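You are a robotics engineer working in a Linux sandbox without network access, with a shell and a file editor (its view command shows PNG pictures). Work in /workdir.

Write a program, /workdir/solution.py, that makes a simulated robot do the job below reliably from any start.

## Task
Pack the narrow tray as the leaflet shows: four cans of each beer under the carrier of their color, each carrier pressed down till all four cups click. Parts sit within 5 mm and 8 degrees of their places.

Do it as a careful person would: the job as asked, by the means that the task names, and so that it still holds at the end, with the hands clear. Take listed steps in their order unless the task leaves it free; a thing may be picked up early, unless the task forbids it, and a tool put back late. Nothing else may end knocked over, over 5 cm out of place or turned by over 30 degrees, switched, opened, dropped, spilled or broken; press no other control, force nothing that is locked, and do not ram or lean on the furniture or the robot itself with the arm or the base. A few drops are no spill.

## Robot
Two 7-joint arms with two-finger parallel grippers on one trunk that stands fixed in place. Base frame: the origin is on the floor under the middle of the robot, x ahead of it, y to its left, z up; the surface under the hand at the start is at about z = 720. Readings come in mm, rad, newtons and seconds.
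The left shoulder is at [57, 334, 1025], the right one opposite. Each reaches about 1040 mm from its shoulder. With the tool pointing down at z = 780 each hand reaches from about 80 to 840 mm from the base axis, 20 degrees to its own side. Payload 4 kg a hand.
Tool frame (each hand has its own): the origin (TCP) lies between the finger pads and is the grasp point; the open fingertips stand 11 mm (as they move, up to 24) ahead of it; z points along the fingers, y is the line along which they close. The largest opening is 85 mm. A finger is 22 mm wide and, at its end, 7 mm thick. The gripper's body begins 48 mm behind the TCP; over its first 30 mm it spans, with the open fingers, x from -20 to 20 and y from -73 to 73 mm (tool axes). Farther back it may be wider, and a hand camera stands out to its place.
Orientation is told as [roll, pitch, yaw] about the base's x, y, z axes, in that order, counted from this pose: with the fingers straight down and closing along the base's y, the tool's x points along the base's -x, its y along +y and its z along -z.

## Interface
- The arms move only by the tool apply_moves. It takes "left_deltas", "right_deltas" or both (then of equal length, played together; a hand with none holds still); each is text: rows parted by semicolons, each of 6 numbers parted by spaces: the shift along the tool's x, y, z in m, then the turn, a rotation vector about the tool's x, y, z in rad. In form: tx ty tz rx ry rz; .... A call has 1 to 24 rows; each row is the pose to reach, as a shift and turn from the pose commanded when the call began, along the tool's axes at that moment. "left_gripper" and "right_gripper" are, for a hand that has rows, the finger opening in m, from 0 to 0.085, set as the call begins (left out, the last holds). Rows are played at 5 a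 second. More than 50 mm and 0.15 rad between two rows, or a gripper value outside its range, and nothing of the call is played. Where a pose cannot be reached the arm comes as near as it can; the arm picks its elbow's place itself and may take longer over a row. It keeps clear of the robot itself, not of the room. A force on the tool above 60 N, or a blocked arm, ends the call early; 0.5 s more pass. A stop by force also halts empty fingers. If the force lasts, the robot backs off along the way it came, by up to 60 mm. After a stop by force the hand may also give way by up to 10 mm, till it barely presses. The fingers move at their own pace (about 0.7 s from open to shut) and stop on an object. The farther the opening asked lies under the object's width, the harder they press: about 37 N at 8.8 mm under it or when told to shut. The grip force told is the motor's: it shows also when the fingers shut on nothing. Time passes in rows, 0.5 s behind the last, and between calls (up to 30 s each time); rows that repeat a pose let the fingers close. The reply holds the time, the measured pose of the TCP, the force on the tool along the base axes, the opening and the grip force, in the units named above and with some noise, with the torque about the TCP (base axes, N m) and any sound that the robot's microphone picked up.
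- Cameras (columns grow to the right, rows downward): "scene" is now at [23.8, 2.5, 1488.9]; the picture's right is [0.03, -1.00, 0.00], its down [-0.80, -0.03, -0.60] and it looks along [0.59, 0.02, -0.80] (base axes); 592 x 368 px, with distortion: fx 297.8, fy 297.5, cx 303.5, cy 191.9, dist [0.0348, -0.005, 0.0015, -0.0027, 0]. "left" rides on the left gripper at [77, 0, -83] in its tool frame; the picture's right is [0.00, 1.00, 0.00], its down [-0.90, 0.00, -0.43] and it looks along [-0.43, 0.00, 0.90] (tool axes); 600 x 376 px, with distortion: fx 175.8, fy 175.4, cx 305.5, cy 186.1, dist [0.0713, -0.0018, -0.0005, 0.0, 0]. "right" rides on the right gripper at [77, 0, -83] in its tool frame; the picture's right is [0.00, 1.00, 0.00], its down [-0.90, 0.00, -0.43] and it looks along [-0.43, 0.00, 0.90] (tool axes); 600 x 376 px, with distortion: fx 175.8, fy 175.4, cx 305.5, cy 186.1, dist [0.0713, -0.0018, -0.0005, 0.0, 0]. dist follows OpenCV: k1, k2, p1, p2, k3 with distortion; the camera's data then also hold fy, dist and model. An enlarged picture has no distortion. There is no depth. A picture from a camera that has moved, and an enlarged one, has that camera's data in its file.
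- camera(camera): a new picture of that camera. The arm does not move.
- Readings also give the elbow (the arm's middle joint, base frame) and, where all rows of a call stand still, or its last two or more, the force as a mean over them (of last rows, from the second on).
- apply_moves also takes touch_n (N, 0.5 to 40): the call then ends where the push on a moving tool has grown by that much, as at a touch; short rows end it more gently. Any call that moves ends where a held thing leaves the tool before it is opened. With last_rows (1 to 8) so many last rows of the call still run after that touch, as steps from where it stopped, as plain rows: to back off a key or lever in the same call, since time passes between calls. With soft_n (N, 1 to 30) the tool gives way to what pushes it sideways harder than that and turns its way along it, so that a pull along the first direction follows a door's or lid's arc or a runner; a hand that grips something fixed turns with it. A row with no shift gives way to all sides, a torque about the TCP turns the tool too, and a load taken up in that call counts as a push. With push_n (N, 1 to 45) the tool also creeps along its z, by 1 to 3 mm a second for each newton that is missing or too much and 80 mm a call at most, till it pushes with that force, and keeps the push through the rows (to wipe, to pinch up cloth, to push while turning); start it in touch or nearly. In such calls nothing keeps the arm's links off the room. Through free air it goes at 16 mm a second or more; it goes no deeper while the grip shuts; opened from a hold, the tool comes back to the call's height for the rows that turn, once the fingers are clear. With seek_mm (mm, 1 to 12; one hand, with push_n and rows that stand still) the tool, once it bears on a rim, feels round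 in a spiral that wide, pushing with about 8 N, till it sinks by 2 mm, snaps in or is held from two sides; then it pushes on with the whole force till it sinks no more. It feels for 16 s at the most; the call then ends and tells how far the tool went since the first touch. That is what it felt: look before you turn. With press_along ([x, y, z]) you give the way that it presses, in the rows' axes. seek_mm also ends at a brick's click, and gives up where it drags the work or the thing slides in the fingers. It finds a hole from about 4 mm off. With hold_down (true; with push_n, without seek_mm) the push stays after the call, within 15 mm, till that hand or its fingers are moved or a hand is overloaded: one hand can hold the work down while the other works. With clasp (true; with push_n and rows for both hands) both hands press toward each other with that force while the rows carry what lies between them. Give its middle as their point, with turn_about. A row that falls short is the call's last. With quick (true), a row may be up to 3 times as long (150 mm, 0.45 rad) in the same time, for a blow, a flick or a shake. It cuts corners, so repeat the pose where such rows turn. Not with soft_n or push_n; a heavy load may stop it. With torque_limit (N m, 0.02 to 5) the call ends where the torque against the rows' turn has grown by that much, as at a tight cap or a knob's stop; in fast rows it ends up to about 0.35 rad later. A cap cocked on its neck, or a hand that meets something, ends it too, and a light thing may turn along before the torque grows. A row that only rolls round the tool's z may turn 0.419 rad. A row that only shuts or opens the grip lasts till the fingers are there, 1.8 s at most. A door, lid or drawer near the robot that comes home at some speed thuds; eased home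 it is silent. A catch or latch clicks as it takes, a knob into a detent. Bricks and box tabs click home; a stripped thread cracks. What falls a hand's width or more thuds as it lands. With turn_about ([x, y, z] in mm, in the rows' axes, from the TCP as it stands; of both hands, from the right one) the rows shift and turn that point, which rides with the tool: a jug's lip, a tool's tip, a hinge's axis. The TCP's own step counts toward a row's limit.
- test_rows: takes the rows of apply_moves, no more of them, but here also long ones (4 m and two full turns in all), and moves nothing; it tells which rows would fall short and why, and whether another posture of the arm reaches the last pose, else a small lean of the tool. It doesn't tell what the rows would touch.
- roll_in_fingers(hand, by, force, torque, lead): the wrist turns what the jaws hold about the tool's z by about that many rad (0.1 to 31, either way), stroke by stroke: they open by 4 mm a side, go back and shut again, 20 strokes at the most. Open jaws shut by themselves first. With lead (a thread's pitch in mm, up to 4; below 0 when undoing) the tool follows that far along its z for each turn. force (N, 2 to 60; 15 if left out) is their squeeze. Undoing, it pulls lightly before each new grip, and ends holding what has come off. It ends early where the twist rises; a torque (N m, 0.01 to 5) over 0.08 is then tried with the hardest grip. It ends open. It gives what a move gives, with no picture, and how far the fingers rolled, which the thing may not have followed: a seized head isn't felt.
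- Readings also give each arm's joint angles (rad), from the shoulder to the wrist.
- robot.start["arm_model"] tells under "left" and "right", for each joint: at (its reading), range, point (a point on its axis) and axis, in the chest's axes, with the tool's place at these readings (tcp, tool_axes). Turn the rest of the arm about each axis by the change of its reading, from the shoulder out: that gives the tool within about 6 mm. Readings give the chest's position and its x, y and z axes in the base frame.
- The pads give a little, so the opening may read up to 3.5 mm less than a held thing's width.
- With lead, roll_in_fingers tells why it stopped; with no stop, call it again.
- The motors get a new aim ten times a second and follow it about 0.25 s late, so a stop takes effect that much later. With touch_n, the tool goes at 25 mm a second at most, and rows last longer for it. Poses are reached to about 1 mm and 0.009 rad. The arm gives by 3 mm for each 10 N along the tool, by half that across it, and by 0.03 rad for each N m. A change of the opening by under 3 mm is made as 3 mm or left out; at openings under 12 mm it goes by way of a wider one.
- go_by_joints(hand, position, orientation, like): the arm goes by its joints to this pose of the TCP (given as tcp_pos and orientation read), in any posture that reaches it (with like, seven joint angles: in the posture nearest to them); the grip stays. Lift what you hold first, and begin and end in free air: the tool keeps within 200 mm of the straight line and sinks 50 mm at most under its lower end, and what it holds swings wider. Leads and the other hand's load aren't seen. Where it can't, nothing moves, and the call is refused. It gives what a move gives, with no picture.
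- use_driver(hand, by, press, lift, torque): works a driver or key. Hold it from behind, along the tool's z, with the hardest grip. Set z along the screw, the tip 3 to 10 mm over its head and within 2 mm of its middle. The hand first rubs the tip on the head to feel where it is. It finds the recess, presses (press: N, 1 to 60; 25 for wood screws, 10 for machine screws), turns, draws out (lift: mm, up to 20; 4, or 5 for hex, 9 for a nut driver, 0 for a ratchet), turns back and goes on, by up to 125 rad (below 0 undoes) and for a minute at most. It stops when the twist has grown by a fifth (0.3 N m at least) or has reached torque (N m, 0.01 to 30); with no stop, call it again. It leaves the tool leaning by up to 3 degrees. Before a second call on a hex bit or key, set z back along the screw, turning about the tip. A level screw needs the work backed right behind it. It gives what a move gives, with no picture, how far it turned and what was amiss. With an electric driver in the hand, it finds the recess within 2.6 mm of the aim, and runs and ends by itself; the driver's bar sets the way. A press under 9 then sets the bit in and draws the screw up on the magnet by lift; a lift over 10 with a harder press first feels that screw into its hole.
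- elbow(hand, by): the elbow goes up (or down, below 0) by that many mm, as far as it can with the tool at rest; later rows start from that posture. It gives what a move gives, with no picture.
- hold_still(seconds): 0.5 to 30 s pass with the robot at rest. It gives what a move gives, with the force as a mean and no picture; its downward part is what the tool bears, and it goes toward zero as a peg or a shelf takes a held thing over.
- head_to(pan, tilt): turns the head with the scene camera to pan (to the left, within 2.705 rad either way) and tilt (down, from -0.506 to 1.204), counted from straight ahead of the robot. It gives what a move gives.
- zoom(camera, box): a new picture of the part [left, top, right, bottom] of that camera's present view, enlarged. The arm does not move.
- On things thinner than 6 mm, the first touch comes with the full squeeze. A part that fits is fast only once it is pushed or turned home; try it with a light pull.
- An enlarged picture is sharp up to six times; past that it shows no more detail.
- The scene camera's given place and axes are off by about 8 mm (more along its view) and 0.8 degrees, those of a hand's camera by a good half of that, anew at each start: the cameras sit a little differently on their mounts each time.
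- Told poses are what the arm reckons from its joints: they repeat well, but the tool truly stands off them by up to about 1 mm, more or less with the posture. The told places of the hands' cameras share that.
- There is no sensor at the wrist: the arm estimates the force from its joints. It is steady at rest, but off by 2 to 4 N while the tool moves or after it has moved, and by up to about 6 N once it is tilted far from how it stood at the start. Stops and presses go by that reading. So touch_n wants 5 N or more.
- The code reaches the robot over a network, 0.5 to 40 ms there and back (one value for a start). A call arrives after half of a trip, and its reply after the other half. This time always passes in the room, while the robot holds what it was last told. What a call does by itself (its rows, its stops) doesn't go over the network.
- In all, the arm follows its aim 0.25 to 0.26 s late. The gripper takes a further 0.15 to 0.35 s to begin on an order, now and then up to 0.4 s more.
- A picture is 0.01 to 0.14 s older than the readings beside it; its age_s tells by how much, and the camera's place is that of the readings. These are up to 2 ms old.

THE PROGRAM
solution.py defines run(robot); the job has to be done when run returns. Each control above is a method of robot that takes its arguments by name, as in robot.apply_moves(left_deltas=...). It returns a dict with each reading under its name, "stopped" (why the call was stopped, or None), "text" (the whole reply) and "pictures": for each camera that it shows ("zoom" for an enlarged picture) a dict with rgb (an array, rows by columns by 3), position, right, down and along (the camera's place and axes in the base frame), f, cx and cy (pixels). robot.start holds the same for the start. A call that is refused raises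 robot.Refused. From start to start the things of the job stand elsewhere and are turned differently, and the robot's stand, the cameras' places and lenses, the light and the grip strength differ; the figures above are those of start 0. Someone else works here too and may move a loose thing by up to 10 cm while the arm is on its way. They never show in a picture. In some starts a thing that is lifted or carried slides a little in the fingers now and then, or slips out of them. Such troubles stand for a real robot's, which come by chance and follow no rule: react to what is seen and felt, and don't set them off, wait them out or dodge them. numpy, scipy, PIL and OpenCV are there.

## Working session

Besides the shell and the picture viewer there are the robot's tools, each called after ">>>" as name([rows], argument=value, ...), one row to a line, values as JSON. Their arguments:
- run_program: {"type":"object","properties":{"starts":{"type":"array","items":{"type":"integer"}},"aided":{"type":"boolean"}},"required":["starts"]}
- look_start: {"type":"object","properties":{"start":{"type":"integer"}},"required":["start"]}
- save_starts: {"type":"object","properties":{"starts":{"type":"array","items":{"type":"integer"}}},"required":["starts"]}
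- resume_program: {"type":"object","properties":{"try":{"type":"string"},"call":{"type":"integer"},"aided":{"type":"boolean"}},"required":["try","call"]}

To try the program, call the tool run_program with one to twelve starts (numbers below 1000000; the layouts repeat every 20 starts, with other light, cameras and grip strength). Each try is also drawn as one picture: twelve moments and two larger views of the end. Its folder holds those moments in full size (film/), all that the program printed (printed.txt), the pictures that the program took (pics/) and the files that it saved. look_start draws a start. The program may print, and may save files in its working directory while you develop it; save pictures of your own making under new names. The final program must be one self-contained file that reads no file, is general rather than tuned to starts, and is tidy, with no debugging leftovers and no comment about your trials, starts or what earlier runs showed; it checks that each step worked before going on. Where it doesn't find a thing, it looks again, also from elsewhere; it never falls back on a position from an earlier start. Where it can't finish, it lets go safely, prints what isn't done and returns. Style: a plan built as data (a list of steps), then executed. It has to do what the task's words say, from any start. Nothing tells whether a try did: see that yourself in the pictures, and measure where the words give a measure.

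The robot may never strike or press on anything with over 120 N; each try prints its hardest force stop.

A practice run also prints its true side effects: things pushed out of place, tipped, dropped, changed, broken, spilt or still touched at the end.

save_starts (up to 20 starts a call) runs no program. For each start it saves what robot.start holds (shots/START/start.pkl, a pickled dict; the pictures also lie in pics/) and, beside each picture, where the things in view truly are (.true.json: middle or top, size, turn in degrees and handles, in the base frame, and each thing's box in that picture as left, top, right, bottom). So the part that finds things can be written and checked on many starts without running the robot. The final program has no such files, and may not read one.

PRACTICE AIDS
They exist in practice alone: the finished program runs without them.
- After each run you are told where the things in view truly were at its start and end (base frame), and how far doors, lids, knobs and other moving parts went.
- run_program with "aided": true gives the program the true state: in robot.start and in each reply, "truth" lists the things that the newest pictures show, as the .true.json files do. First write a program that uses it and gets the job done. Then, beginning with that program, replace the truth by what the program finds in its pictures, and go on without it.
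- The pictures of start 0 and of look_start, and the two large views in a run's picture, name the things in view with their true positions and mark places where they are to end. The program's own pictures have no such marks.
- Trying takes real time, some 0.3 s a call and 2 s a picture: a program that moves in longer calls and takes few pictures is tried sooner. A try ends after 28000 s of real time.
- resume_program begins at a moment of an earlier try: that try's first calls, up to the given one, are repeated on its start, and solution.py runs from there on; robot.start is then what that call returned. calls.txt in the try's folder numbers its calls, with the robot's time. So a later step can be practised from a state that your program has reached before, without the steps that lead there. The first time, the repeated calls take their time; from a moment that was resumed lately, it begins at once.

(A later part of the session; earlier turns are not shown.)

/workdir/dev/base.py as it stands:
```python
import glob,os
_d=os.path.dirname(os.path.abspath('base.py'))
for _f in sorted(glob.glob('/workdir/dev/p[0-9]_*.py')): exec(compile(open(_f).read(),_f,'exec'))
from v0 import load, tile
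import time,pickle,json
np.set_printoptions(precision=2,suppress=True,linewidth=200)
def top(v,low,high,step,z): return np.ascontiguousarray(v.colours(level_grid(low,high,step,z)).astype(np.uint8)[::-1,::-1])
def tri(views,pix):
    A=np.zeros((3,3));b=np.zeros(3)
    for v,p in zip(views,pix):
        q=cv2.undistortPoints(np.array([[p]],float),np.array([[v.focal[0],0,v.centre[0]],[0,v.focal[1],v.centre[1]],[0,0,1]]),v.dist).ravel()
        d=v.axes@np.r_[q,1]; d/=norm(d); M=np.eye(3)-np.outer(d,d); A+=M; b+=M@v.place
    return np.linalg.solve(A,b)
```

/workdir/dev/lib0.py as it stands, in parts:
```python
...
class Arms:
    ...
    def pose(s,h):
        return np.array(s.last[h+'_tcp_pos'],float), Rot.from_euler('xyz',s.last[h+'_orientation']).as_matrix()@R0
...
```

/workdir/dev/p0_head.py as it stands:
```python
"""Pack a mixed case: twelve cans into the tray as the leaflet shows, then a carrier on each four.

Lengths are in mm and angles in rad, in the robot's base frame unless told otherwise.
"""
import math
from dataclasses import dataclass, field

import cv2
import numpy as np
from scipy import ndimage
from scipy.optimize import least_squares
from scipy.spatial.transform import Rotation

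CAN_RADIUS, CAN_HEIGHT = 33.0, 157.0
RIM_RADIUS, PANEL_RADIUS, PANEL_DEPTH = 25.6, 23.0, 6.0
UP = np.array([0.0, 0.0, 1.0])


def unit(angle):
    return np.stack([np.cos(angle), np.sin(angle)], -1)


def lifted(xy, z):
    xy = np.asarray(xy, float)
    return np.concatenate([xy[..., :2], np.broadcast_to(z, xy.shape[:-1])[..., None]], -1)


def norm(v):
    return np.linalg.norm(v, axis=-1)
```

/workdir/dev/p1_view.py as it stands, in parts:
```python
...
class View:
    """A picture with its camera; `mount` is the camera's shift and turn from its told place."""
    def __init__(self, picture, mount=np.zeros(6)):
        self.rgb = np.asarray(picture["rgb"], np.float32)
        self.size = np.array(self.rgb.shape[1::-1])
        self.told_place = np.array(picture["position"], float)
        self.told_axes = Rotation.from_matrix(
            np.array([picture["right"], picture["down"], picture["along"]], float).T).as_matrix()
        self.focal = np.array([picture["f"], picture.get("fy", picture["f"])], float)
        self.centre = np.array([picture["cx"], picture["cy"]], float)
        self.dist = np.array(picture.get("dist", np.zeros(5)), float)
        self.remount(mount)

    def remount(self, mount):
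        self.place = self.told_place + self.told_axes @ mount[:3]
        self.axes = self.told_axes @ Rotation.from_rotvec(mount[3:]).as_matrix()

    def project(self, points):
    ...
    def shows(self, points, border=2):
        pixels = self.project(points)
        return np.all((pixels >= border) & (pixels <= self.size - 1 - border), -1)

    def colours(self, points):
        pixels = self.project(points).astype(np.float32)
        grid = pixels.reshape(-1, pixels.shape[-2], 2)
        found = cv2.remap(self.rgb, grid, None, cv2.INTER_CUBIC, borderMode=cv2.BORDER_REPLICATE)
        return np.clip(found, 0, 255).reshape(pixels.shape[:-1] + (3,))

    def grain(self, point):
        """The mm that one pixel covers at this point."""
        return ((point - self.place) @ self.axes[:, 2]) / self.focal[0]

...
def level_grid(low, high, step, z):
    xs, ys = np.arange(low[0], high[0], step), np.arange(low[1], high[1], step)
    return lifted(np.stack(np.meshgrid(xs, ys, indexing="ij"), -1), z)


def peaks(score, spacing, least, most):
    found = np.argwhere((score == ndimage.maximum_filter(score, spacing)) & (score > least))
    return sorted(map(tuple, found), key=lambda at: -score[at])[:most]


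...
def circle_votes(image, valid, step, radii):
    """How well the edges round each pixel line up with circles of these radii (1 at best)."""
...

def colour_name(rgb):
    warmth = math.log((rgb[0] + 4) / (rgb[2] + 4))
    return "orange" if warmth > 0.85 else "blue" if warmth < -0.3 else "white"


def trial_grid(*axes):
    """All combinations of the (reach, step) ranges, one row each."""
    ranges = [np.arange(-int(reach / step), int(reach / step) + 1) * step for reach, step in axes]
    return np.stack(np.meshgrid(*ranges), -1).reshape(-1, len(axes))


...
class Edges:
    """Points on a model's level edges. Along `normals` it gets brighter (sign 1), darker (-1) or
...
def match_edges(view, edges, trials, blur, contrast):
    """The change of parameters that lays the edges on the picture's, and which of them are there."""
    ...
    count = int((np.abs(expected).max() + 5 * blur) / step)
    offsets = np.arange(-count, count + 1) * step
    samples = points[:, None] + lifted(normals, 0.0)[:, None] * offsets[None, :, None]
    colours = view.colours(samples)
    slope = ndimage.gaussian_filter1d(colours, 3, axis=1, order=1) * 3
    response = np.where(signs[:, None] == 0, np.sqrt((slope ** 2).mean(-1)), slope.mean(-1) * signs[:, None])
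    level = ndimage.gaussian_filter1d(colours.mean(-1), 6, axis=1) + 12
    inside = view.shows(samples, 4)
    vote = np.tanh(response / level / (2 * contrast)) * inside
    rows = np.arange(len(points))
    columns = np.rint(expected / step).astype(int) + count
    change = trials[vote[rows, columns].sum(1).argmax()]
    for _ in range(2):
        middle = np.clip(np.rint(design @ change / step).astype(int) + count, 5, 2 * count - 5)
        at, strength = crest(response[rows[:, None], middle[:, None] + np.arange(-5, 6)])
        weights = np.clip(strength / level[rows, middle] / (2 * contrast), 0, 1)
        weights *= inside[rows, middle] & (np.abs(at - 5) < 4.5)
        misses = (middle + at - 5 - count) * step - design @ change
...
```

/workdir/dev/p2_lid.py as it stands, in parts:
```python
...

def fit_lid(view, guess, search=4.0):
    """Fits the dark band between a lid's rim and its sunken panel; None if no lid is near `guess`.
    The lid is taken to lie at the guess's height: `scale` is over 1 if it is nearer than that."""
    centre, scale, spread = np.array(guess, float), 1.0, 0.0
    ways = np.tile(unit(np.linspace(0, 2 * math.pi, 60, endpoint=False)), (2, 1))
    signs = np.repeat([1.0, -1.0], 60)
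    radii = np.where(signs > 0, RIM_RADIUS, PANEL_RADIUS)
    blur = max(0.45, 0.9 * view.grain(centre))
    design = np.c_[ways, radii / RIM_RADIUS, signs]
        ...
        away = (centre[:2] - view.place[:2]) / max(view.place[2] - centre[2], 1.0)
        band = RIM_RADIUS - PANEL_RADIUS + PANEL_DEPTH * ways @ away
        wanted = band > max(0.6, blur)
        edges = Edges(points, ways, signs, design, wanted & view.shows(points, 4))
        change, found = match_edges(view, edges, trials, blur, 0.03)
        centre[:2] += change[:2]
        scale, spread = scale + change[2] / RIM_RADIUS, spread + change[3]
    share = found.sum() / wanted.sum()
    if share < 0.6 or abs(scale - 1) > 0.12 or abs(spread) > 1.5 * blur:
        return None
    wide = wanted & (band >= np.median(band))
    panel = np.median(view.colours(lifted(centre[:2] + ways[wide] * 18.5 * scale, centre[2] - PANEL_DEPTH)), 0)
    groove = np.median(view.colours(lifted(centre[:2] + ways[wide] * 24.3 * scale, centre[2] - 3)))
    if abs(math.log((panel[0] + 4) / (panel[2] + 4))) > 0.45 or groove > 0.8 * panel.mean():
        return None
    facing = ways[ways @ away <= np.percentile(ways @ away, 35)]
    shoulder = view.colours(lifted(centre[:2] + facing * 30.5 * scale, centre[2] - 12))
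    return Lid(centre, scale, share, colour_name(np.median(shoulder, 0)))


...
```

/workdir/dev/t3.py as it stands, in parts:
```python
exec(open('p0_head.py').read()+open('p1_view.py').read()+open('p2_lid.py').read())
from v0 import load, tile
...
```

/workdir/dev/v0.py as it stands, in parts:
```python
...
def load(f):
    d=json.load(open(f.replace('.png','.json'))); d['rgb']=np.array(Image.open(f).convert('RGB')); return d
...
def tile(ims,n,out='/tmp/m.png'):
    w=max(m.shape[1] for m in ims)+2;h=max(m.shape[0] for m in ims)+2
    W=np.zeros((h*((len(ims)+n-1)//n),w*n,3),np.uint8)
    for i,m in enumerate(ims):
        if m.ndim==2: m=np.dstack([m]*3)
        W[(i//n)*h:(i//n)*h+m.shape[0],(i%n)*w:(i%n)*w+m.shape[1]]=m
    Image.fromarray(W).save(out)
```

View /tmp/m.png

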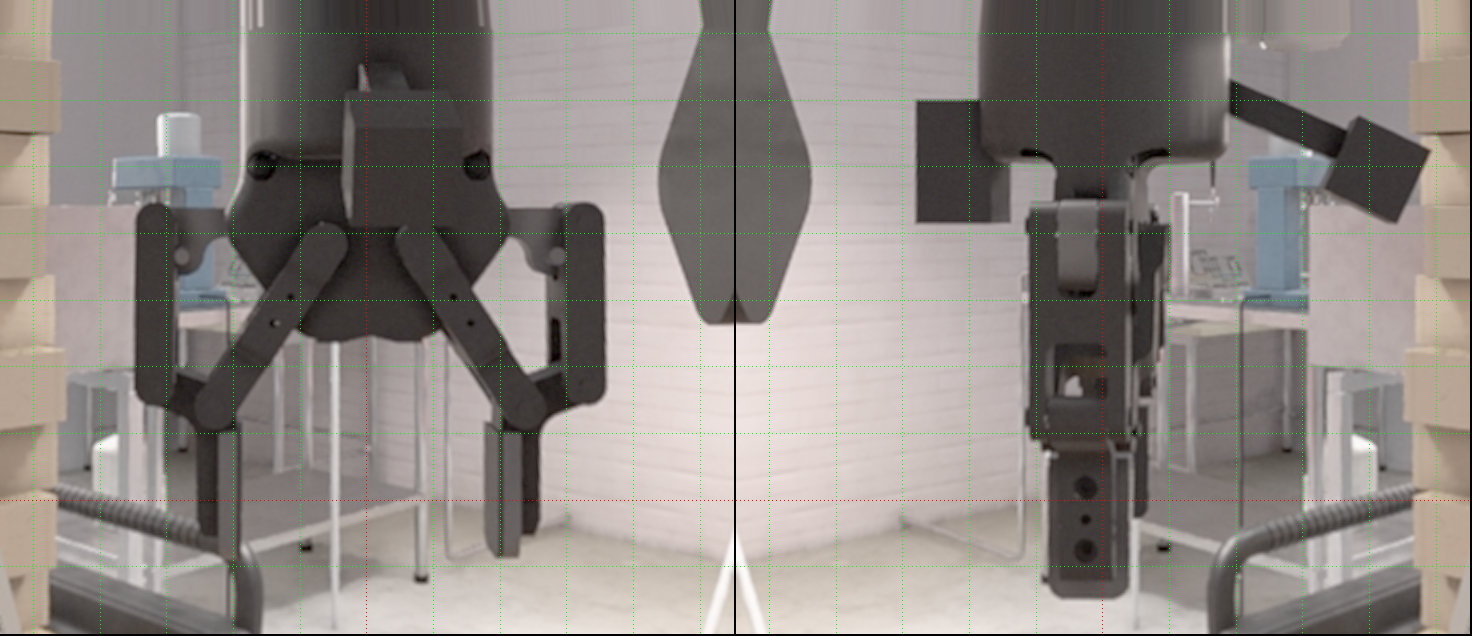

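```bash
cd /workdir/dev; python3 - <<'E'
s=open('p0_head.py').read()
s=s.replace('''UP = np''','''TRAY_INSIDE = np.array([68.5, 203.75])      # half sizes, across and along
TRAY_WALLS = np.array([3.0, 5.8])
TRAY_HEIGHT, TRAY_FLOOR, PITCH = 59.0, 3.0, 67.0
CUP_RADIUS, SKIRT_RADIUS, SKIRT_DEPTH = 29.3, 30.3, 10.0
RING_BORE, RING_RADIUS, RING_HEIGHT = 13.3, 17.3, 12.0
RACK_CUP_HEIGHT = 31.0
CORNERS = np.array([[1, 1], [-1, 1], [-1, -1], [1, -1]]) * PITCH / 2
UP = np''')
s+='''
def turned(xy, angle):
    c, s = math.cos(angle), math.sin(angle)
    return np.asarray(xy, float) @ np.array([[c, s], [-s, c]])


def wrapped(angle, period=2 * math.pi):
    return (angle + period / 2) % period - period / 2


@dataclass
class Frame:
    """The place and turn of a thing that lies level."""
    centre: np.ndarray
    yaw: float

    def to_base(self, xy):
        return self.centre[:2] + turned(xy, self.yaw)

    def to_own(self, xy):
        return turned(np.asarray(xy)[..., :2] - self.centre[:2], -self.yaw)

'''
open('p0_head.py','w').write(s)
s=open('p1_view.py').read()
s=s.replace('''        self.remount(mount)

''','''        self.gripper = None
        self.remount(mount)

''',1)
s=s.replace('''    def colours(self''','''    def sees(self, points, lids=()):
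        """Which points are in the picture, hidden neither by the cans under these lids nor by the
        camera's own gripper."""
        clear, rays = self.shows(points, 4), self.place - points
        for lid in lids:
            ends = np.clip((lid[2] - np.array([[CAN_HEIGHT], [0]]) - points[:, 2]) / rays[:, 2], 0, 1)
            along = ((lid - points)[:, :2] * rays[:, :2]).sum(1) / np.maximum(norm(rays[:, :2]) ** 2, 1e-6)
            nearest = points + np.clip(along, *ends)[:, None] * rays
            clear &= (norm((nearest - lid)[:, :2]) > CAN_RADIUS + 1.5) | (points[:, 2] > lid[2] - 10)
        if self.gripper:
            place, axes, boxes = self.gripper
            starts, rays = (points - place) @ axes, rays @ axes + 1e-9
            for box in boxes:
                cuts = (box[:, None] + np.array([-3, 3])[:, None, None] - starts) / rays
                clear &= np.maximum(cuts.min(0).max(1), 0) > np.minimum(cuts.max(0).min(1), 1)
        return clear

    def colours(self''')
s+='''
def joined(parts):
    return Edges(*(np.concatenate([getattr(part, name) for part in parts])
                   for name in ("points", "normals", "signs", "design", "visible")))


def rigid_design(points, normals, centre, arm):
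    """Edge motion for a shift in x, a shift in y and a turn that moves a point at `arm` by 1 mm."""
    levers = (points - centre)[:, :2] / arm
    return np.c_[normals, levers[:, 0] * normals[:, 1] - levers[:, 1] * normals[:, 0]]

'''
open('p1_view.py','w').write(s)
s=open('p2_lid.py').read()
a=s.index('def fit_lid'); b=s.index("    if share < 0.6")
s=s[:a]+'''def lid_edges(view, centre, scale=1.0, spread=0.0):
    """The two circles that bound the dark band between a lid's rim and its sunken panel, and the
    band's apparent width; the parameters are x, y, the radius and a widening of the band."""
    ways = np.tile(unit(np.linspace(0, 2 * math.pi, 60, endpoint=False)), (2, 1))
    signs = np.repeat([1.0, -1.0], 60)
    radii = np.where(signs > 0, RIM_RADIUS, PANEL_RADIUS)
    points = lifted(centre[:2] + ways * (radii * scale + signs * spread)[:, None],
                    centre[2] - PANEL_DEPTH * scale * (signs < 0))
    away = (centre[:2] - view.place[:2]) / max(view.place[2] - centre[2], 1.0)
    band = RIM_RADIUS - PANEL_RADIUS + PANEL_DEPTH * ways @ away
    plain = band > max(0.6, 0.9 * view.grain(centre))
    return Edges(points, ways, signs, np.c_[ways, radii / RIM_RADIUS, signs], plain), band


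def fit_lid(view, guess, search=4.0):
    """The lid near `guess`, or None. It is taken to lie at the guess's height; its `scale` is over
    1 if it is nearer than that."""
    centre, scale, spread = np.array(guess, float), 1.0, 0.0
    blur, step = max(0.45, 0.9 * view.grain(centre)), max(0.7, search / 12)
    for trials in (trial_grid((search, step), (search, step), (2.1, 0.7), (0, 1)), np.zeros((1, 4))):
        edges, band = lid_edges(view, centre, scale, spread)
        wanted = edges.visible
        edges.visible = wanted & view.shows(edges.points, 4)
        change, found = match_edges(view, edges, trials, blur, 0.03)
        centre[:2] += change[:2]
        scale, spread = scale + change[2] / RIM_RADIUS, spread + change[3]
    ways, share = edges.normals, found.sum() / max(wanted.sum(), 1)
'''+s[b:]
s=s.replace("ways[ways @ away <= np.percentile(ways @ away, 35)]","ways[band <= np.percentile(band, 35)]")
open('p2_lid.py','w').write(s)
E
cat > p3_tray.py <<'E'

# ---------------------------------------------------------------- tray

def tray_edges(view, tray):
    """The inner and outer edges of the tray's rim, which is brighter than the wall seen below it."""
    parts = []
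    for axis in (0, 1):
        runs = np.arange(6 - TRAY_INSIDE[1 - axis], TRAY_INSIDE[1 - axis] - 5, (5.0, 2.5)[axis])
        for side in (1, -1):
            for outward in (1, -1):
                own = np.zeros((len(runs), 2))
                own[:, axis] = side * (TRAY_INSIDE[axis] + TRAY_WALLS[axis] * (outward > 0))
                own[:, 1 - axis] = runs
                points = lifted(tray.to_base(own), tray.centre[2])
                normals = np.tile(turned(np.eye(2)[axis] * side * outward, tray.yaw), (len(runs), 1))
                slope = ((view.place - points)[:, :2] * normals).sum(1) / (view.place[2] - tray.centre[2])
                design = rigid_design(points, normals, tray.centre, 200.0)
                parts.append(Edges(points, normals, -1.0 * (slope > 0.06), design, np.ones(len(runs), bool)))
    return joined(parts)


def fit_tray(view, guess, lids, packed=(), search=4.0):
    """Fits the tray's rim, together with the `packed` lids (given in the tray's own axes), where
    the cans under `lids` don't hide it. Gives the tray and the share of its edges that is there."""
    tray, share = guess, 0.0
    blur = max(0.6, 0.9 * view.grain(guess.centre))
    step = max(0.8, search / 8)
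    for trials in (trial_grid(*[(search, step)] * 3), trial_grid(*[(1.0, 0.5)] * 3)):
        parts = [tray_edges(view, tray)]
        for own in packed:
            lid = lifted(tray.to_base(own), tray.centre[2] - TRAY_HEIGHT + TRAY_FLOOR + CAN_HEIGHT)
            parts.append(lid_edges(view, lid)[0])
            parts[-1].design = rigid_design(parts[-1].points, parts[-1].normals, tray.centre, 200.0)
        edges = joined(parts)
        edges.visible &= view.sees(edges.points, lids)
        change, found = match_edges(view, edges, trials, blur, 0.015)
        tray = Frame(tray.centre + [*change[:2], 0], tray.yaw + change[2] / 200)
        sure = edges.visible & (edges.signs != 0)
        share = found[sure].sum() / max(sure.sum(), 30)
    return tray, share


def find_tray(view, low, high, z, lids):
    """Searches a box of the table for the tray's rim; None if it isn't there."""
    step = 2.0
    grid = level_grid(np.array(low) - (110, 230), np.array(high) + (110, 230), step, z)
    valid = view.sees(grid.reshape(-1, 3), lids).reshape(grid.shape[:2])
    light = cv2.GaussianBlur(np.log(view.colours(grid).mean(-1) + 12), (0, 0), 0.8)
    slopes = [np.tanh(slope / 0.05) * valid for slope in np.gradient(light)]
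    middle, guesses = lifted((np.array(low) + high) / 2, z), []
    for yaw in np.radians(np.arange(-30, 30.1, 1.0)):
        edges = tray_edges(view, Frame(middle, yaw))
        cells = np.rint((edges.points - middle)[:, :2] / step).astype(int) + (90, 120)
        score = 0
        for axis, slope in enumerate(slopes):
            kernel = np.zeros((181, 241), np.float32)
            np.add.at(kernel, tuple(cells.T), edges.signs * edges.normals[:, axis])
            score = score + cv2.filter2D(slope, -1, kernel, borderType=cv2.BORDER_CONSTANT)
        guesses += [(score[at], Frame(grid[at], yaw)) for at in peaks(score, 9, 0, 2)]
    guesses.sort(key=lambda guess: -guess[0])
    tray, share = max((fit_tray(view, guess, lids, search=6.0) for _, guess in guesses[:5]), key=lambda fit: fit[1])
    return tray if share > 0.55 else None

E
cat > p4_carrier.py <<'E'

# ---------------------------------------------------------------- carriers

@dataclass
class Carrier(Frame):
    """`centre` lies level with the cups' tops."""
    scale: float = 1.0
    share: float = 0.0
    colour: str = ""


def carrier_edges(view, carrier):
    """The outline of the four cups and the bore of the grip ring; the parameters are those of
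    rigid_design and a growth of the whole."""
    ways, scale, parts = unit(np.linspace(0, 2 * math.pi, 72, endpoint=False)), carrier.scale, []
    height = view.place[2] - carrier.centre[2]
    for corner in turned(CORNERS, carrier.yaw):
        normals = ways[ways @ corner / norm(corner) > -0.35]
        rims = carrier.centre[:2] + scale * (corner + normals * CUP_RADIUS)
        slope = ((view.place[:2] - rims) * normals).sum(1) / height
        skirt = SKIRT_RADIUS + SKIRT_DEPTH * slope > CUP_RADIUS
        points = lifted(rims + scale * normals * (SKIRT_RADIUS - CUP_RADIUS) * skirt[:, None],
                        carrier.centre[2] - scale * SKIRT_DEPTH * skirt)
        parts.append((points, normals, np.zeros(len(points))))
    bore = lifted(carrier.centre[:2] + scale * RING_BORE * ways, carrier.centre[2] + scale * RING_HEIGHT)
    parts.append((bore, ways, np.ones(len(ways))))
    points, normals, signs = (np.concatenate(part) for part in zip(*parts))
    growth = ((points - carrier.centre)[:, :2] * normals).sum(1) / 70
    design = np.c_[rigid_design(points, normals, carrier.centre, 50.0), growth]
    return Edges(points, normals, signs, design, np.ones(len(points), bool))


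def fit_carrier(view, guess, lids=(), search=4.0):
    """The carrier near `guess`, taken to lie at the guess's height, or None."""
    carrier = Carrier(np.array(guess.centre, float), guess.yaw)
    blur, step = max(0.6, 0.9 * view.grain(carrier.centre)), max(1.0, search / 6)
    for trials in (trial_grid(*[(search, step)] * 3, (3, 1.5)), trial_grid(*[(1, 0.5)] * 4), np.zeros((1, 4))):
        edges = carrier_edges(view, carrier)
        edges.visible = view.sees(edges.points, lids)
        change, found = match_edges(view, edges, trials, blur, 0.015)
        carrier = Carrier(carrier.centre + [*change[:2], 0], carrier.yaw + change[2] / 50,
                          carrier.scale + change[3] / 70, found.sum() / max(edges.visible.sum(), 80))
    if carrier.share < 0.5 or abs(carrier.scale - 1) > 0.2:
        return None
    tops = lifted(carrier.to_base(carrier.scale * np.concatenate([CORNERS * k for k in (0.8, 1.0, 1.3)])),
                  carrier.centre[2])
    carrier.colour = colour_name(np.median(view.colours(tops), 0))
    return carrier


def find_carriers(view, low, high, z, lids):
    """All carriers that the view shows within a box of the table, with their cups near height z."""
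    step = 1.5
    grid = level_grid(low, high, step, z)
    valid = view.sees(grid.reshape(-1, 3), lids).reshape(grid.shape[:2]).astype(np.float32)
    votes = circle_votes(view.colours(grid), valid, step, (27.0, 32.0))
    votes = ndimage.maximum_filter(votes, 3)
    yaws = np.radians(np.arange(-45, 45, 3))
    scores = np.array([np.mean([ndimage.shift(votes, -corner / step, order=0) for corner in turned(CORNERS, yaw)], 0)
                       for yaw in yaws])
    carriers = []
    for at in peaks(scores.max(0), 21, 0.15, 8):
        carrier = fit_carrier(view, Frame(grid[at], yaws[scores[:, at[0], at[1]].argmax()]), lids, 6.0)
        if carrier:
            carriers.append(carrier)
    carriers.sort(key=lambda carrier: -carrier.share)
    return [carrier for i, carrier in enumerate(carriers)
            if all(norm(carrier.centre - other.centre) > 110 for other in carriers[:i])]

E
cat > t9.py <<'E'
exec(open('base.py').read())
M=pickle.load(open('mount0.pkl','rb')); P='../runs/004_start0/pics/'
vs=[(n,View(load(P+n+'.png'),M['right'])) for n in ['030_zoom','034_zoom','037_zoom','040_zoom','043_zoom','027_zoom','020_zoom']]+[(n,View(load(P+n+'.png'),M['left'])) for n in ['070_zoom','074_zoom','080_zoom','083_zoom']]+[(n,View(load(P+n+'.png'))) for n in ['005_zoom','003_scene']]
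for n,v in vs:
    t=time.time(); T,s=fit_tray(v,Frame(np.array([587,7,779.]),math.radians(-2.3)),[],search=8)
    print(n,'tray',T.centre[:2],'%.2f share %.2f'%(math.degrees(T.yaw),s),end=' | ')
    for c in sorted(find_carriers(v,(250,-350),(560,350),751,[]),key=lambda c:c.colour): print(c.colour[0],c.centre[:2],'%.1f s%.3f %.2f'%(math.degrees(c.yaw),c.scale,c.share),end='  ')
    print('%.1fs'%(time.time()-t))
for i in range(8):
    v=View(pickle.load(open(f'../shots/{i}/start.pkl','rb'))['pictures']['scene']); t=time.time()
    T=find_tray(v,(380,-200),(720,200),779,[]); print(i,T and (T.centre[:2],round(math.degrees(T.yaw),1),round(fit_tray(v,T,[])[1],2)),'%.1fs'%(time.time()-t),end=' ')
    for c in sorted(find_carriers(v,(200,-400),(600,400),751,[]),key=lambda c:c.colour): print(c.colour[0],c.centre[:2].round(),'%.1f s%.3f %.2f'%(math.degrees(c.yaw),c.scale,c.share),end='  ')
    print()
E
python3 t9.py
```

```text
030_zoom tray [580.84  15.88] 0.81 share 0.18 | b [ 404.34 -155.21] 0.7 s1.010 0.71  o [405.69  -2.02] -1.1 s0.997 0.63  0.6s
034_zoom tray [578.7    7.86] 0.42 share 0.24 | b [ 404.83 -154.26] -0.1 s1.008 0.75  o [405.76  -1.15] -0.6 s1.007 0.80  w [404.62 173.78] 0.5 s1.003 0.63  0.5s
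037_zoom tray [578.15   8.75] -0.57 share 0.21 | b [ 405.03 -153.85] -0.4 s1.007 0.79  o [406.03  -1.01] -0.7 s1.003 0.84  0.5s
040_zoom tray [587.   7.] -2.30 share 0.00 | b [ 403.96 -153.87] 0.4 s1.005 0.73  o [405.38  -1.12] -0.1 s0.995 0.64  w [403.97 173.32] -0.1 s1.007 0.74  0.5s
043_zoom tray [579.77  15.65] 1.50 share 0.28 | b [ 403.94 -155.45] 0.5 s1.006 0.67  w [405.01  -2.4 ] -0.7 s0.990 0.67  0.6s
027_zoom tray [578.85   8.56] 2.17 share 0.43 | b [ 404.5  -155.89] -0.2 s1.000 0.66  w [405.57  -3.2 ] -0.7 s1.006 0.80  0.5s
020_zoom tray [580.2    8.87] 2.99 share 0.92 | b [ 406.1  -156.18] -0.2 s1.006 0.74  0.5s
070_zoom tray [577.57   8.1 ] 1.01 share 0.25 | b [ 406.26 -152.98] -0.4 s1.008 0.78  o [407.39   0.39] -0.4 s0.998 0.67  w [405.87 175.46] 0.1 s1.002 0.70  0.5s
074_zoom tray [579.93   8.79] 0.31 share 0.21 | b [ 406.15 -153.26] -0.1 s1.007 0.75  o [407.05  -0.22] -0.6 s1.005 0.88  w [405.49 174.54] 0.7 s0.996 0.62  0.6s
080_zoom tray [587.   7.] -2.30 share 0.00 | b [ 405.25 -152.79] 0.2 s1.006 0.74  o [406.49   0.01] -0.1 s0.997 0.63  w [404.85 174.45] 0.4 s1.004 0.71  0.6s
083_zoom tray [578.52   9.28] -0.22 share 0.37 | o [406.66   1.11] -0.7 s1.006 0.75  w [405.53 175.86] 0.7 s1.004 0.63  0.6s
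005_zoom tray [577.93   1.31] 0.47 share 0.29 | b [ 394.74 -162.66] -0.8 s1.028 0.79  o [398.62  -6.18] -1.4 s1.029 0.74  w [400.68 171.92] -1.2 s1.027 0.81  0.6s
003_scene tray [575.12  -0.27] 1.92 share 0.77 | b [ 396.71 -162.27] -0.3 s1.010 0.80  o [401.46  -5.51] -1.5 s0.997 0.85  w [403.14 173.78] -1.2 s0.995 0.80  0.6s
0 (array([575.31,  -2.25]), 1.8, np.float64(0.71)) 1.3s b [ 397. -163.] -1.1 s0.995 0.72  o [401.  -6.] -1.5 s0.995 0.84  w [403. 174.] -1.1 s0.998 0.78  
1 (array([492.55,  29.92]), -9.0, np.float64(0.67)) 1.3s b [ 308. -160.] 0.2 s0.998 0.79  o [309.   3.] 0.1 s0.988 0.80  w [309. 166.] -0.2 s0.993 0.76  
2 (array([624.89, -30.3 ]), -2.4, np.float64(0.72)) 1.3s b [ 462. -213.] -0.5 s0.979 0.87  o [463. -54.] -0.8 s0.979 0.90  w [464. 115.] -0.4 s0.982 0.90  
3 (array([529.33,  99.22]), 15.3, np.float64(0.69)) 1.3s b [315. -52.] 0.1 s0.997 0.84  o [315. 112.] 0.1 s0.985 0.91  w [314. 276.] 0.5 s0.985 0.81  
4 (array([567.82, -82.26]), -0.1, np.float64(0.82)) 1.3s b [ 394. -249.] 0.8 s1.004 0.85  o [395. -83.] -0.1 s0.995 0.92  w [395.  84.] -0.2 s1.004 0.87  
5 (array([540.24, -17.41]), 2.4, np.float64(0.88)) 1.3s b [ 355. -199.] 0.0 s1.007 0.80  o [357. -32.] -0.6 s0.992 0.91  w [358. 135.] -0.7 s1.003 0.89  
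6 None 1.4s b [ 357. -194.] 0.2 s0.982 0.77  o [357. -31.] 0.2 s0.977 0.87  w [358. 132.] -0.2 s0.985 0.81  
7 (array([481.05,  71.58]), 3.4, np.float64(0.76)) 1.3s b [314. -84.] 0.6 s0.994 0.86  o [314.  80.] 0.2 s0.989 0.90  w [313. 246.] -0.2 s1.001 0.81  
```

```bash
cd /workdir/dev; cat > t10.py <<'E'
exec(open('base.py').read())
M=pickle.load(open('mount0.pkl','rb')); P='../runs/004_start0/pics/'
vs=[(n,View(load(P+n+'.png'),M['right'])) for n in ['030_zoom','034_zoom','037_zoom','040_zoom','043_zoom','027_zoom','020_zoom','010_zoom','047_zoom']]+[(n,View(load(P+n+'.png'),M['left'])) for n in ['070_zoom','074_zoom','080_zoom','083_zoom','067_zoom','050_zoom']]
c=np.array([582.,8]); yaw=math.radians(2.4); ex=unit(yaw); ey=unit(yaw+math.pi/2); z=779
for i,(n_,half,t,tr) in enumerate(((ex,69,ey,(-120,-80)),(-ex,69,ey,(-120,-80)),(ey,206,ex,(-30,10)),(-ey,206,ex,(-30,10)))):
  print('side',i,end=': ')
  for n,v in vs:
    o=np.arange(-7,9,0.05); s=np.linspace(*tr,30)
    pts=lifted(c+n_*(half+o)[None,:,None]+t*s[:,None,None],z)
    if v.shows(pts).all():
        p=v.colours(pts).mean((0,2)); g=ndimage.gaussian_filter1d(p,8,order=1)*20; m=pts.mean((0,1))
        print(n[:3],'[%.1f]'%((m-v.place)[:2]@n_/(v.place[2]-z)),'%.1f(%.0f) %.1f(%.0f)'%(half+o[g.argmax()],g.max(),half+o[g.argmin()],g.min()),end='; ')
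  print()
for n,v in vs:
    T,s=fit_tray(v,Frame(np.array([582,8,779.]),yaw),[],search=4)
    if s>0: print(n,'tray',T.centre[:2],'%.2f share %.2f'%(math.degrees(T.yaw),s))
# carrier dims
for n,v in vs:
  for g in ([406,-1,751.],[405,-154,751.],[405,174,751.]):
    c=fit_carrier(v,Frame(np.array(g),0))
    if c and c.share>.6 and v.shows(carrier_edges(v,c).points).mean()>.97:
        c.scale=1; e=carrier_edges(v,c); e.visible=v.sees(e.points); ring=e.signs>0; sk=e.points[:,2]<750; cup=~ring&~sk
        own=c.to_own(e.points); cor=turned(np.sign(own),c.yaw)
        e.design=np.c_[e.design[:,:3]*~ring[:,None],(cor*e.normals).sum(1)*~ring/2,cup,sk,ring,e.normals*ring[:,None]]
        ch,f=match_edges(v,e,np.zeros((1,9)),.7,.015)
        sl=(c.centre-v.place)[:2]/(v.place[2]-751)
        print(n[:3],c.colour[0],'slope',sl,'pitch %.2f cup %.2f skirt %.2f bore %.2f'%(67+ch[3],CUP_RADIUS+ch[4],SKIRT_RADIUS+ch[5],RING_BORE+ch[6]),'ringoff',ch[7:]-ch[:2],'%.2f'%f.mean())
E
python3 t10.py
```

```text
side 0: 030 [0.7] 66.4(32) 69.5(-20); 034 [0.7] 66.5(35) 69.7(-23); 027 [0.6] 66.3(28) 69.7(-12); 010 [0.6] 66.7(31) 70.1(-12); 047 [0.8] 66.6(30) 70.3(-27); 074 [0.7] 67.7(22) 71.4(-11); 
side 1: 030 [-0.2] 70.0(15) 72.9(-31); 034 [-0.2] 69.8(17) 72.8(-31); 037 [-0.4] 69.7(12) 72.6(-30); 043 [-0.6] 70.5(5) 73.6(-29); 027 [-0.2] 70.1(13) 73.0(-28); 010 [-0.2] 69.6(11) 72.7(-28); 047 [-0.4] 69.5(5) 72.6(-22); 070 [-0.2] 68.1(12) 71.2(-22); 074 [-0.2] 68.5(12) 71.6(-24); 067 [-0.1] 68.5(13) 71.8(-18); 
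side 2: 034 [0.7] 201.8(28) 206.9(-23); 070 [0.3] 202.8(25) 208.3(-13); 074 [0.7] 202.7(21) 208.1(-13); 083 [0.2] 203.3(24) 208.8(-23); 067 [-0.2] 202.5(26) 210.9(-10); 050 [-0.4] 202.7(19) 208.5(-4); 
side 3: 030 [0.3] 202.9(12) 208.4(-28); 034 [0.7] 202.4(10) 208.0(-24); 037 [1.0] 201.6(9) 207.6(-24); 043 [0.2] 202.8(12) 208.3(-21); 027 [-0.2] 203.3(15) 208.7(-11); 010 [-0.4] 203.8(13) 208.8(-12); 047 [-0.5] 203.5(11) 207.7(-7); 074 [0.7] 201.3(8) 207.0(-17); 
030_zoom tray [579.28   8.97] 2.99 share 0.87
034_zoom tray [579.38   9.41] 3.05 share 0.80
037_zoom tray [579.64   9.91] 3.04 share 1.00
043_zoom tray [578.72   9.02] 2.98 share 0.95
027_zoom tray [576.08   8.65] 2.98 share 0.35
020_zoom tray [580.15   8.81] 3.01 share 0.92
010_zoom tray [576.13   8.23] 3.09 share 0.39
047_zoom tray [579.71   8.58] 2.98 share 0.75
070_zoom tray [577.76   6.62] 3.19 share 0.25
074_zoom tray [577.1   10.29] 3.17 share 0.22
083_zoom tray [579.44   7.21] 2.77 share 0.79
067_zoom tray [577.12   6.61] 3.17 share 0.14
050_zoom tray [577.61   6.76] 3.10 share 0.26
030 o slope [-0.12  0.38] pitch 66.02 cup 29.87 skirt 31.18 bore 13.36 ringoff [-0.41  0.47] 0.76
040 o slope [ 0.38 -0.  ] pitch 65.62 cup 29.79 skirt 29.31 bore 13.28 ringoff [-0.27 -0.06] 0.81
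043 w slope [0.2 0.5] pitch 65.99 cup 29.75 skirt 29.29 bore 13.23 ringoff [-0.49  0.68] 0.75
043 b slope [ 0.19 -0.  ] pitch 66.22 cup 29.94 skirt 29.62 bore 13.25 ringoff [-0.26 -0.15] 0.75
027 b slope [-0.11  0.32] pitch 66.01 cup 30.09 skirt 30.63 bore 13.22 ringoff [-0.5   0.39] 0.71
020 b slope [-0.43  0.45] pitch 66.49 cup 29.67 skirt 31.30 bore 13.15 ringoff [-0.36  0.03] 0.81
010 b slope [-0.1   0.49] pitch 65.91 cup 29.86 skirt 30.37 bore 13.32 ringoff [-0.35  0.31] 0.69
047 w slope [0.08 0.6 ] pitch 66.49 cup 29.11 skirt 31.87 bore 13.27 ringoff [-0.12 -0.24] 0.80
070 o slope [-0.14 -0.37] pitch 65.89 cup 30.16 skirt 30.23 bore 13.14 ringoff [-0.74 -0.44] 0.76
080 o slope [0.34 0.01] pitch 65.56 cup 29.81 skirt 29.80 bore 13.22 ringoff [-0.53  0.02] 0.80
083 o slope [ 0.19 -0.49] pitch 66.19 cup 30.22 skirt 30.85 bore 13.07 ringoff [-0.24 -0.94] 0.80
083 w slope [0.19 0.09] pitch 66.17 cup 30.30 skirt 30.02 bore 13.06 ringoff [-0.11  0.29] 0.72
067 w slope [-0.13 -0.26] pitch 66.14 cup 30.45 skirt 31.40 bore 12.99 ringoff [-0.57 -0.66] 0.86
050 w slope [-0.12 -0.43] pitch 66.28 cup 30.42 skirt 31.17 bore 13.00 ringoff [-0.46 -0.74] 0.83
```

```bash
cd /workdir/dev; python3 - <<'E'
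s=open('p0_head.py').read()
s=s.replace("[68.5, 203.75]","[68.2, 203.0]").replace("[3.0, 5.8]","[3.1, 5.4]").replace("59.0, 3.0, 67.0","58.5, 3.0, 66.6").replace("29.3, 30.3, 10.0","29.7, 30.3, 10.0").replace("13.3, 17.3, 12.0","13.1, 17.3, 13.3")
open('p0_head.py','w').write(s)
s=open('p1_view.py').read()
s=s.replace('''    vote = np.tanh(response / level / (2 * contrast)) * inside
''','''    strongest = ndimage.maximum_filter1d(np.abs(response), 15, axis=1) + 1e-6
    vote = np.tanh(strongest / level / (2 * contrast)) * response / strongest * inside
''')
s=s.replace('''def colour_name(rgb):
    warmth = math.log((rgb[0] + 4) / (rgb[2] + 4))
    return "orange" if warmth > 0.85 else "blue" if warmth < -0.3 else "white"
''','''def warmth(rgb):
    return math.log((rgb[0] + 4) / (rgb[2] + 4))


def colour_name(rgb):
    return "orange" if warmth(rgb) > 0.7 else "blue" if warmth(rgb) < -0.3 else "white"
''')
open('p1_view.py','w').write(s)
s=open('p2_lid.py').read()
s=s.replace("abs(math.log((panel[0] + 4) / (panel[2] + 4)))","abs(warmth(panel))")
open('p2_lid.py','w').write(s)
E
python3 t10.py | grep tray; python3 t9.py | tail -8 | cut -c1-70; python3 t3.py | grep mount
cat > p5_hand.py <<'E'

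# ---------------------------------------------------------------- hands

TOOL_DOWN = np.diag([-1.0, 1.0, -1.0])


class Setback(Exception):
    """A step didn't go as planned; it is tried again from a fresh look."""


@dataclass
class Pose:
    """A pose of the TCP; `tilt` leans the hand toward its camera, about the closing line."""
    place: np.ndarray
    yaw: float
    tilt: float = 0.0

    @property
    def axes(self):
        return Rotation.from_euler("yz", [-self.tilt, self.yaw]).as_matrix() @ TOOL_DOWN

    def shifted(self, x=0.0, y=0.0, z=0.0):
        return Pose(self.place + [x, y, z], self.yaw, self.tilt)

    def at(self, z):
        return Pose(lifted(self.place, z), self.yaw, self.tilt)


def fingertip(opening):
    """How far the fingertips stand ahead of the TCP."""
    return math.sqrt(57.15 ** 2 - (opening / 2 - 5.9) ** 2) - 33.0


def gripper_boxes(opening):
    """Pads, their backs, knuckles and links as (low corner, high corner) in the tool's axes."""
    tip, half = fingertip(opening), opening / 2
    finger = np.array([[[-11, half, tip - 38], [11, half + 7.5, tip]],
                       [[-8, half + 7, tip - 38], [8, half + 14.5, tip - 6]],
                       [[-19.5, half + 1, tip - 50], [19.5, half + 16, tip - 37]],
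                       [[-14, half + 14, tip - 100], [14, half + 34, tip - 43]],
                       [[-19.5, 0, -85], [19.5, half + 8, min(-48, tip - 50)]]])
    return np.concatenate([finger, np.sort(finger * [1, -1, 1], 1)])


def gripper_outline(opening):
    """Points on the lower edges of the gripper and its camera."""
    boxes = np.r_[gripper_boxes(opening), [[[67, -16, -115], [98, 16, -83]]]]
    shares = np.stack(np.meshgrid([0, 0.5, 1], [0, 0.5, 1], [0.5, 1]), -1).reshape(-1, 3)
    return (boxes[:, :1] + shares * (boxes[:, 1:] - boxes[:, :1])).reshape(-1, 3)


def room(points, lids):
    """The least gap between the points and the standing cans under these lids."""
    if not len(lids):
        return 100.0
    offsets = points[:, None] - np.asarray(lids)[None]
    radii = np.interp(offsets[..., 2], [-14, -4], [CAN_RADIUS, 27.5])
    return np.maximum(norm(offsets[..., :2]) - radii, offsets[..., 2]).min()


def zoom_box(view, points, least=100):
    """The part of the view that holds the points, as a box for an enlarged picture."""
    pixels = view.project(np.reshape(points, (-1, 3)))
    pixels = np.clip(pixels[pixels[:, 0] > -9e3] if (pixels[:, 0] > -9e3).any() else pixels, 0, view.size)
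    shape = view.size / view.size[0]
    half = min(max(least, *(np.ptp(pixels, axis=0) / shape)), view.size[0]) * shape / 2
    middle = np.clip((pixels.min(0) + pixels.max(0)) / 2, half, view.size - half)
    return [int(value) for value in (*(middle - half), *(middle + half))]


def around(points, reach):
    return np.reshape(points, (-1, 1, 3)) + lifted(unit(np.arange(8) * math.pi / 4) * reach, 0.0)


class Hand:
    def __init__(self, robot, name):
        self.robot, self.name, self.side = robot, name, 1 if name == "left" else -1
        self.reply, self.sounds = robot.start, []
        self.aim = self.measured_pose()
        joints = robot.start["arm_model"][name]
        shoulder, elbow, wrist = np.array(joints["point"])[[1, 3, 5]]
        self.shoulder = shoulder + robot.start["chest position"]
        self.span, self.length = norm(elbow - shoulder) + norm(wrist - elbow), norm(joints["tcp"] - wrist)
        self.mount = np.zeros(6)
        self.lens = View(robot.start["pictures"][name])
        place, axes = self.measured()
        self.lens_on_tool = (self.lens.place - place) @ axes, axes.T @ self.lens.axes

    def reading(self, what):
        return np.array(self.reply[f"{self.name}_{what}"], float)

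    def measured(self):
        return self.reading("tcp_pos"), Rotation.from_euler("xyz", self.reading("orientation")).as_matrix() @ TOOL_DOWN

    def measured_pose(self):
        _, pitch, yaw = self.reading("orientation")
        return Pose(self.reading("tcp_pos"), wrapped(yaw - self.side * 1.4) + self.side * 1.4, -pitch)

    def to_base(self, point):
        place, axes = self.measured()
        return place + axes @ point

    def to_tool(self, point):
        place, axes = self.measured()
        return (point - place) @ axes

    def heading(self, place):
        return math.atan2(*(place - self.shoulder)[1::-1])

    def slack(self, pose):
        """How far, in mm, a pose lies within the arm's easy range."""
        stretch = norm(pose.place - self.length * pose.axes[:, 2] - self.shoulder)
        turn = self.side * (pose.yaw - self.heading(pose.place))
        return min(self.span - 12 - stretch, stretch - 262, 200 * (turn + 0.65), 200 * (2.7 - turn))

    def rows(self, poses, step, turn):
        start, rows = self.aim, []
        for a, b in zip([start, *poses], poses):
            count = max(1, math.ceil(max(norm(b.place - a.place) / step,
                                         math.hypot(b.yaw - a.yaw, b.tilt - a.tilt) / turn)))
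            rows += [Pose(a.place + (b.place - a.place) * k, a.yaw + (b.yaw - a.yaw) * k,
                          a.tilt + (b.tilt - a.tilt) * k) for k in np.arange(1, count + 1) / count]
        return rows

    def deltas(self, rows):
        axes = self.aim.axes
        steps = [np.r_[(row.place - self.aim.place) @ axes / 1000, Rotation.from_matrix(axes.T @ row.axes).as_rotvec()]
                 for row in rows]
        return {f"{self.name}_deltas": "; ".join(" ".join(f"{value:.6f}" for value in step) for step in steps)}

    def reaches(self, *poses):
        return "fall short" not in self.robot.test_rows(**self.deltas(self.rows(poses, 500, 1.2)))["text"]

    def play(self, rows, opening=None, **options):
        """Plays the rows; gives the reason if they were stopped."""
        if opening is not None:
            options[f"{self.name}_gripper"] = opening / 1000
        start = self.aim
        self.reply = self.robot.apply_moves(**self.deltas(rows), **options)
        stopped, here = self.reply["stopped"], self.measured_pose()
        self.aim = rows[-1]
        if stopped and "lies on the row's line" in stopped:
            way = (rows[-1].place - start.place) / max(norm(rows[-1].place - start.place), 1e-6)
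            self.aim = Pose(start.place + way * ((here.place - start.place) @ way), self.aim.yaw, self.aim.tilt)
        elif "push_n" in options:
            self.aim = self.aim.at(here.place[2])
        if norm(self.aim.place - here.place) > 4 or math.hypot(self.aim.yaw - here.yaw, self.aim.tilt - here.tilt) > 0.03:
            self.aim = here
        return stopped

    def move(self, *poses, opening=None, step=40.0):
        """Moves through free air."""
        rows = self.rows(poses, step, 0.13) + [poses[-1]]
        for first in range(0, len(rows), 24):
            stopped = self.play(rows[first:first + 24], opening)
            if stopped:
                raise Setback(f"the {self.name} hand was stopped: {stopped}")
        if norm(self.reading("tcp_pos") - poses[-1].place) > 6:
            raise Setback(f"the {self.name} hand fell short of its aim")

    def feel(self, pose, force, step=10.0):
        """Moves slowly toward a pose; tells whether something was touched on the way."""
        rows = self.rows([pose], step, 0.1)
        for first in range(0, len(rows), 24):
            stopped = self.play(rows[first:first + 24], touch_n=force)
            if stopped and "as much as was asked" not in stopped:
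                raise Setback(f"the {self.name} hand was stopped: {stopped}")
            if stopped:
                return True
        return False

    def grip(self, opening):
        self.play([self.aim] * 5, opening)
        return float(self.reading("grip_width"))

    def centre(self, point, xy, within=0.35):
        """Brings a point that rides with the tool over a place on the table."""
        for _ in range(3):
            miss = xy[:2] - self.to_base(point)[:2]
            if norm(miss) < within:
                break
            self.move(self.aim.shifted(*miss), step=10.0)

    def look(self, points=None):
        """A picture from the hand's camera, enlarged to the points if there are any."""
        place, axes = self.measured()
        if points is None:
            picture = self.robot.camera(camera=self.name)["pictures"][self.name]
        else:
            self.lens.told_place, self.lens.told_axes = place + axes @ self.lens_on_tool[0], axes @ self.lens_on_tool[1]
            self.lens.remount(self.mount)
            picture = self.robot.zoom(camera=self.name, box=zoom_box(self.lens, points))["pictures"]["zoom"]
        view = View(picture, self.mount)
        view.gripper = place, axes, gripper_boxes(float(self.reading("grip_width")))
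        return view

E
```

```text
030_zoom tray [579.2    8.07] 3.03 share 0.86
034_zoom tray [579.35   8.47] 3.05 share 0.80
037_zoom tray [579.45   8.93] 3.04 share 1.00
043_zoom tray [578.53   8.1 ] 3.02 share 0.95
027_zoom tray [579.03   7.87] 3.03 share 1.00
020_zoom tray [579.97   7.9 ] 3.00 share 0.94
010_zoom tray [579.39   7.45] 3.05 share 0.96
047_zoom tray [579.63   7.76] 2.98 share 0.89
070_zoom tray [580.78   7.75] 3.15 share 0.88
074_zoom tray [580.3    9.44] 3.15 share 0.78
083_zoom tray [580.51   8.18] 3.14 share 0.96
067_zoom tray [580.07   7.51] 3.13 share 0.77
050_zoom tray [580.86   7.75] 3.15 share 0.87
0 (array([575.2 ,   2.35]), 1.8, np.float64(0.6)) 1.2s b [ 396. -162.]
1 (array([492.19,  27.52]), -9.0, np.float64(0.64)) 1.3s b [ 308. -159
2 (array([624.89, -31.23]), -2.5, np.float64(0.78)) 1.3s b [ 461. -213
3 (array([529.35,  99.15]), 15.2, np.float64(0.8)) 1.3s b [315. -52.] 
4 (array([567.84, -81.96]), -0.0, np.float64(0.87)) 1.3s b [ 393. -248
5 (array([540.28, -17.4 ]), 2.4, np.float64(0.89)) 1.4s b [ 355. -199.
6 None 1.3s b [ 356. -193.] 0.1 s0.989 0.75  o [357. -31.] 0.2 s0.978 
7 (array([481.07,  71.35]), 3.5, np.float64(0.89)) 1.3s b [313. -84.] 
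right zoom 19 mount [ 0.28  -4.755  7.654] [ 0.157 -0.647  0.14 ] z 877.00209348222 rms 0.16177210903233935 max 0.42353911554369006 scale 1.0029875578294858 0.005443873864515298
right right 38 mount [ 0.861 -4.384  7.481] [ 0.167 -0.7    0.02 ] z 877.0018563456129 rms 0.320542486757568 max 1.3141415796058595 scale 0.9942575758588869 0.016661228018277307
left zoom 10 mount [-1.637  1.63   8.702] [ 0.159  0.089 -0.099] z 877.0016289843587 rms 0.12854706054761714 max 0.26175188943221883 scale 1.0024724272318344 0.006147600129672926
left left 24 mount [-2.071  2.203  9.13 ] [ 0.26   0.282 -0.146] z 877.001731491551 rms 0.2370623766812512 max 0.7306288485975756 scale 0.995880454326077 0.018832416095014192
```

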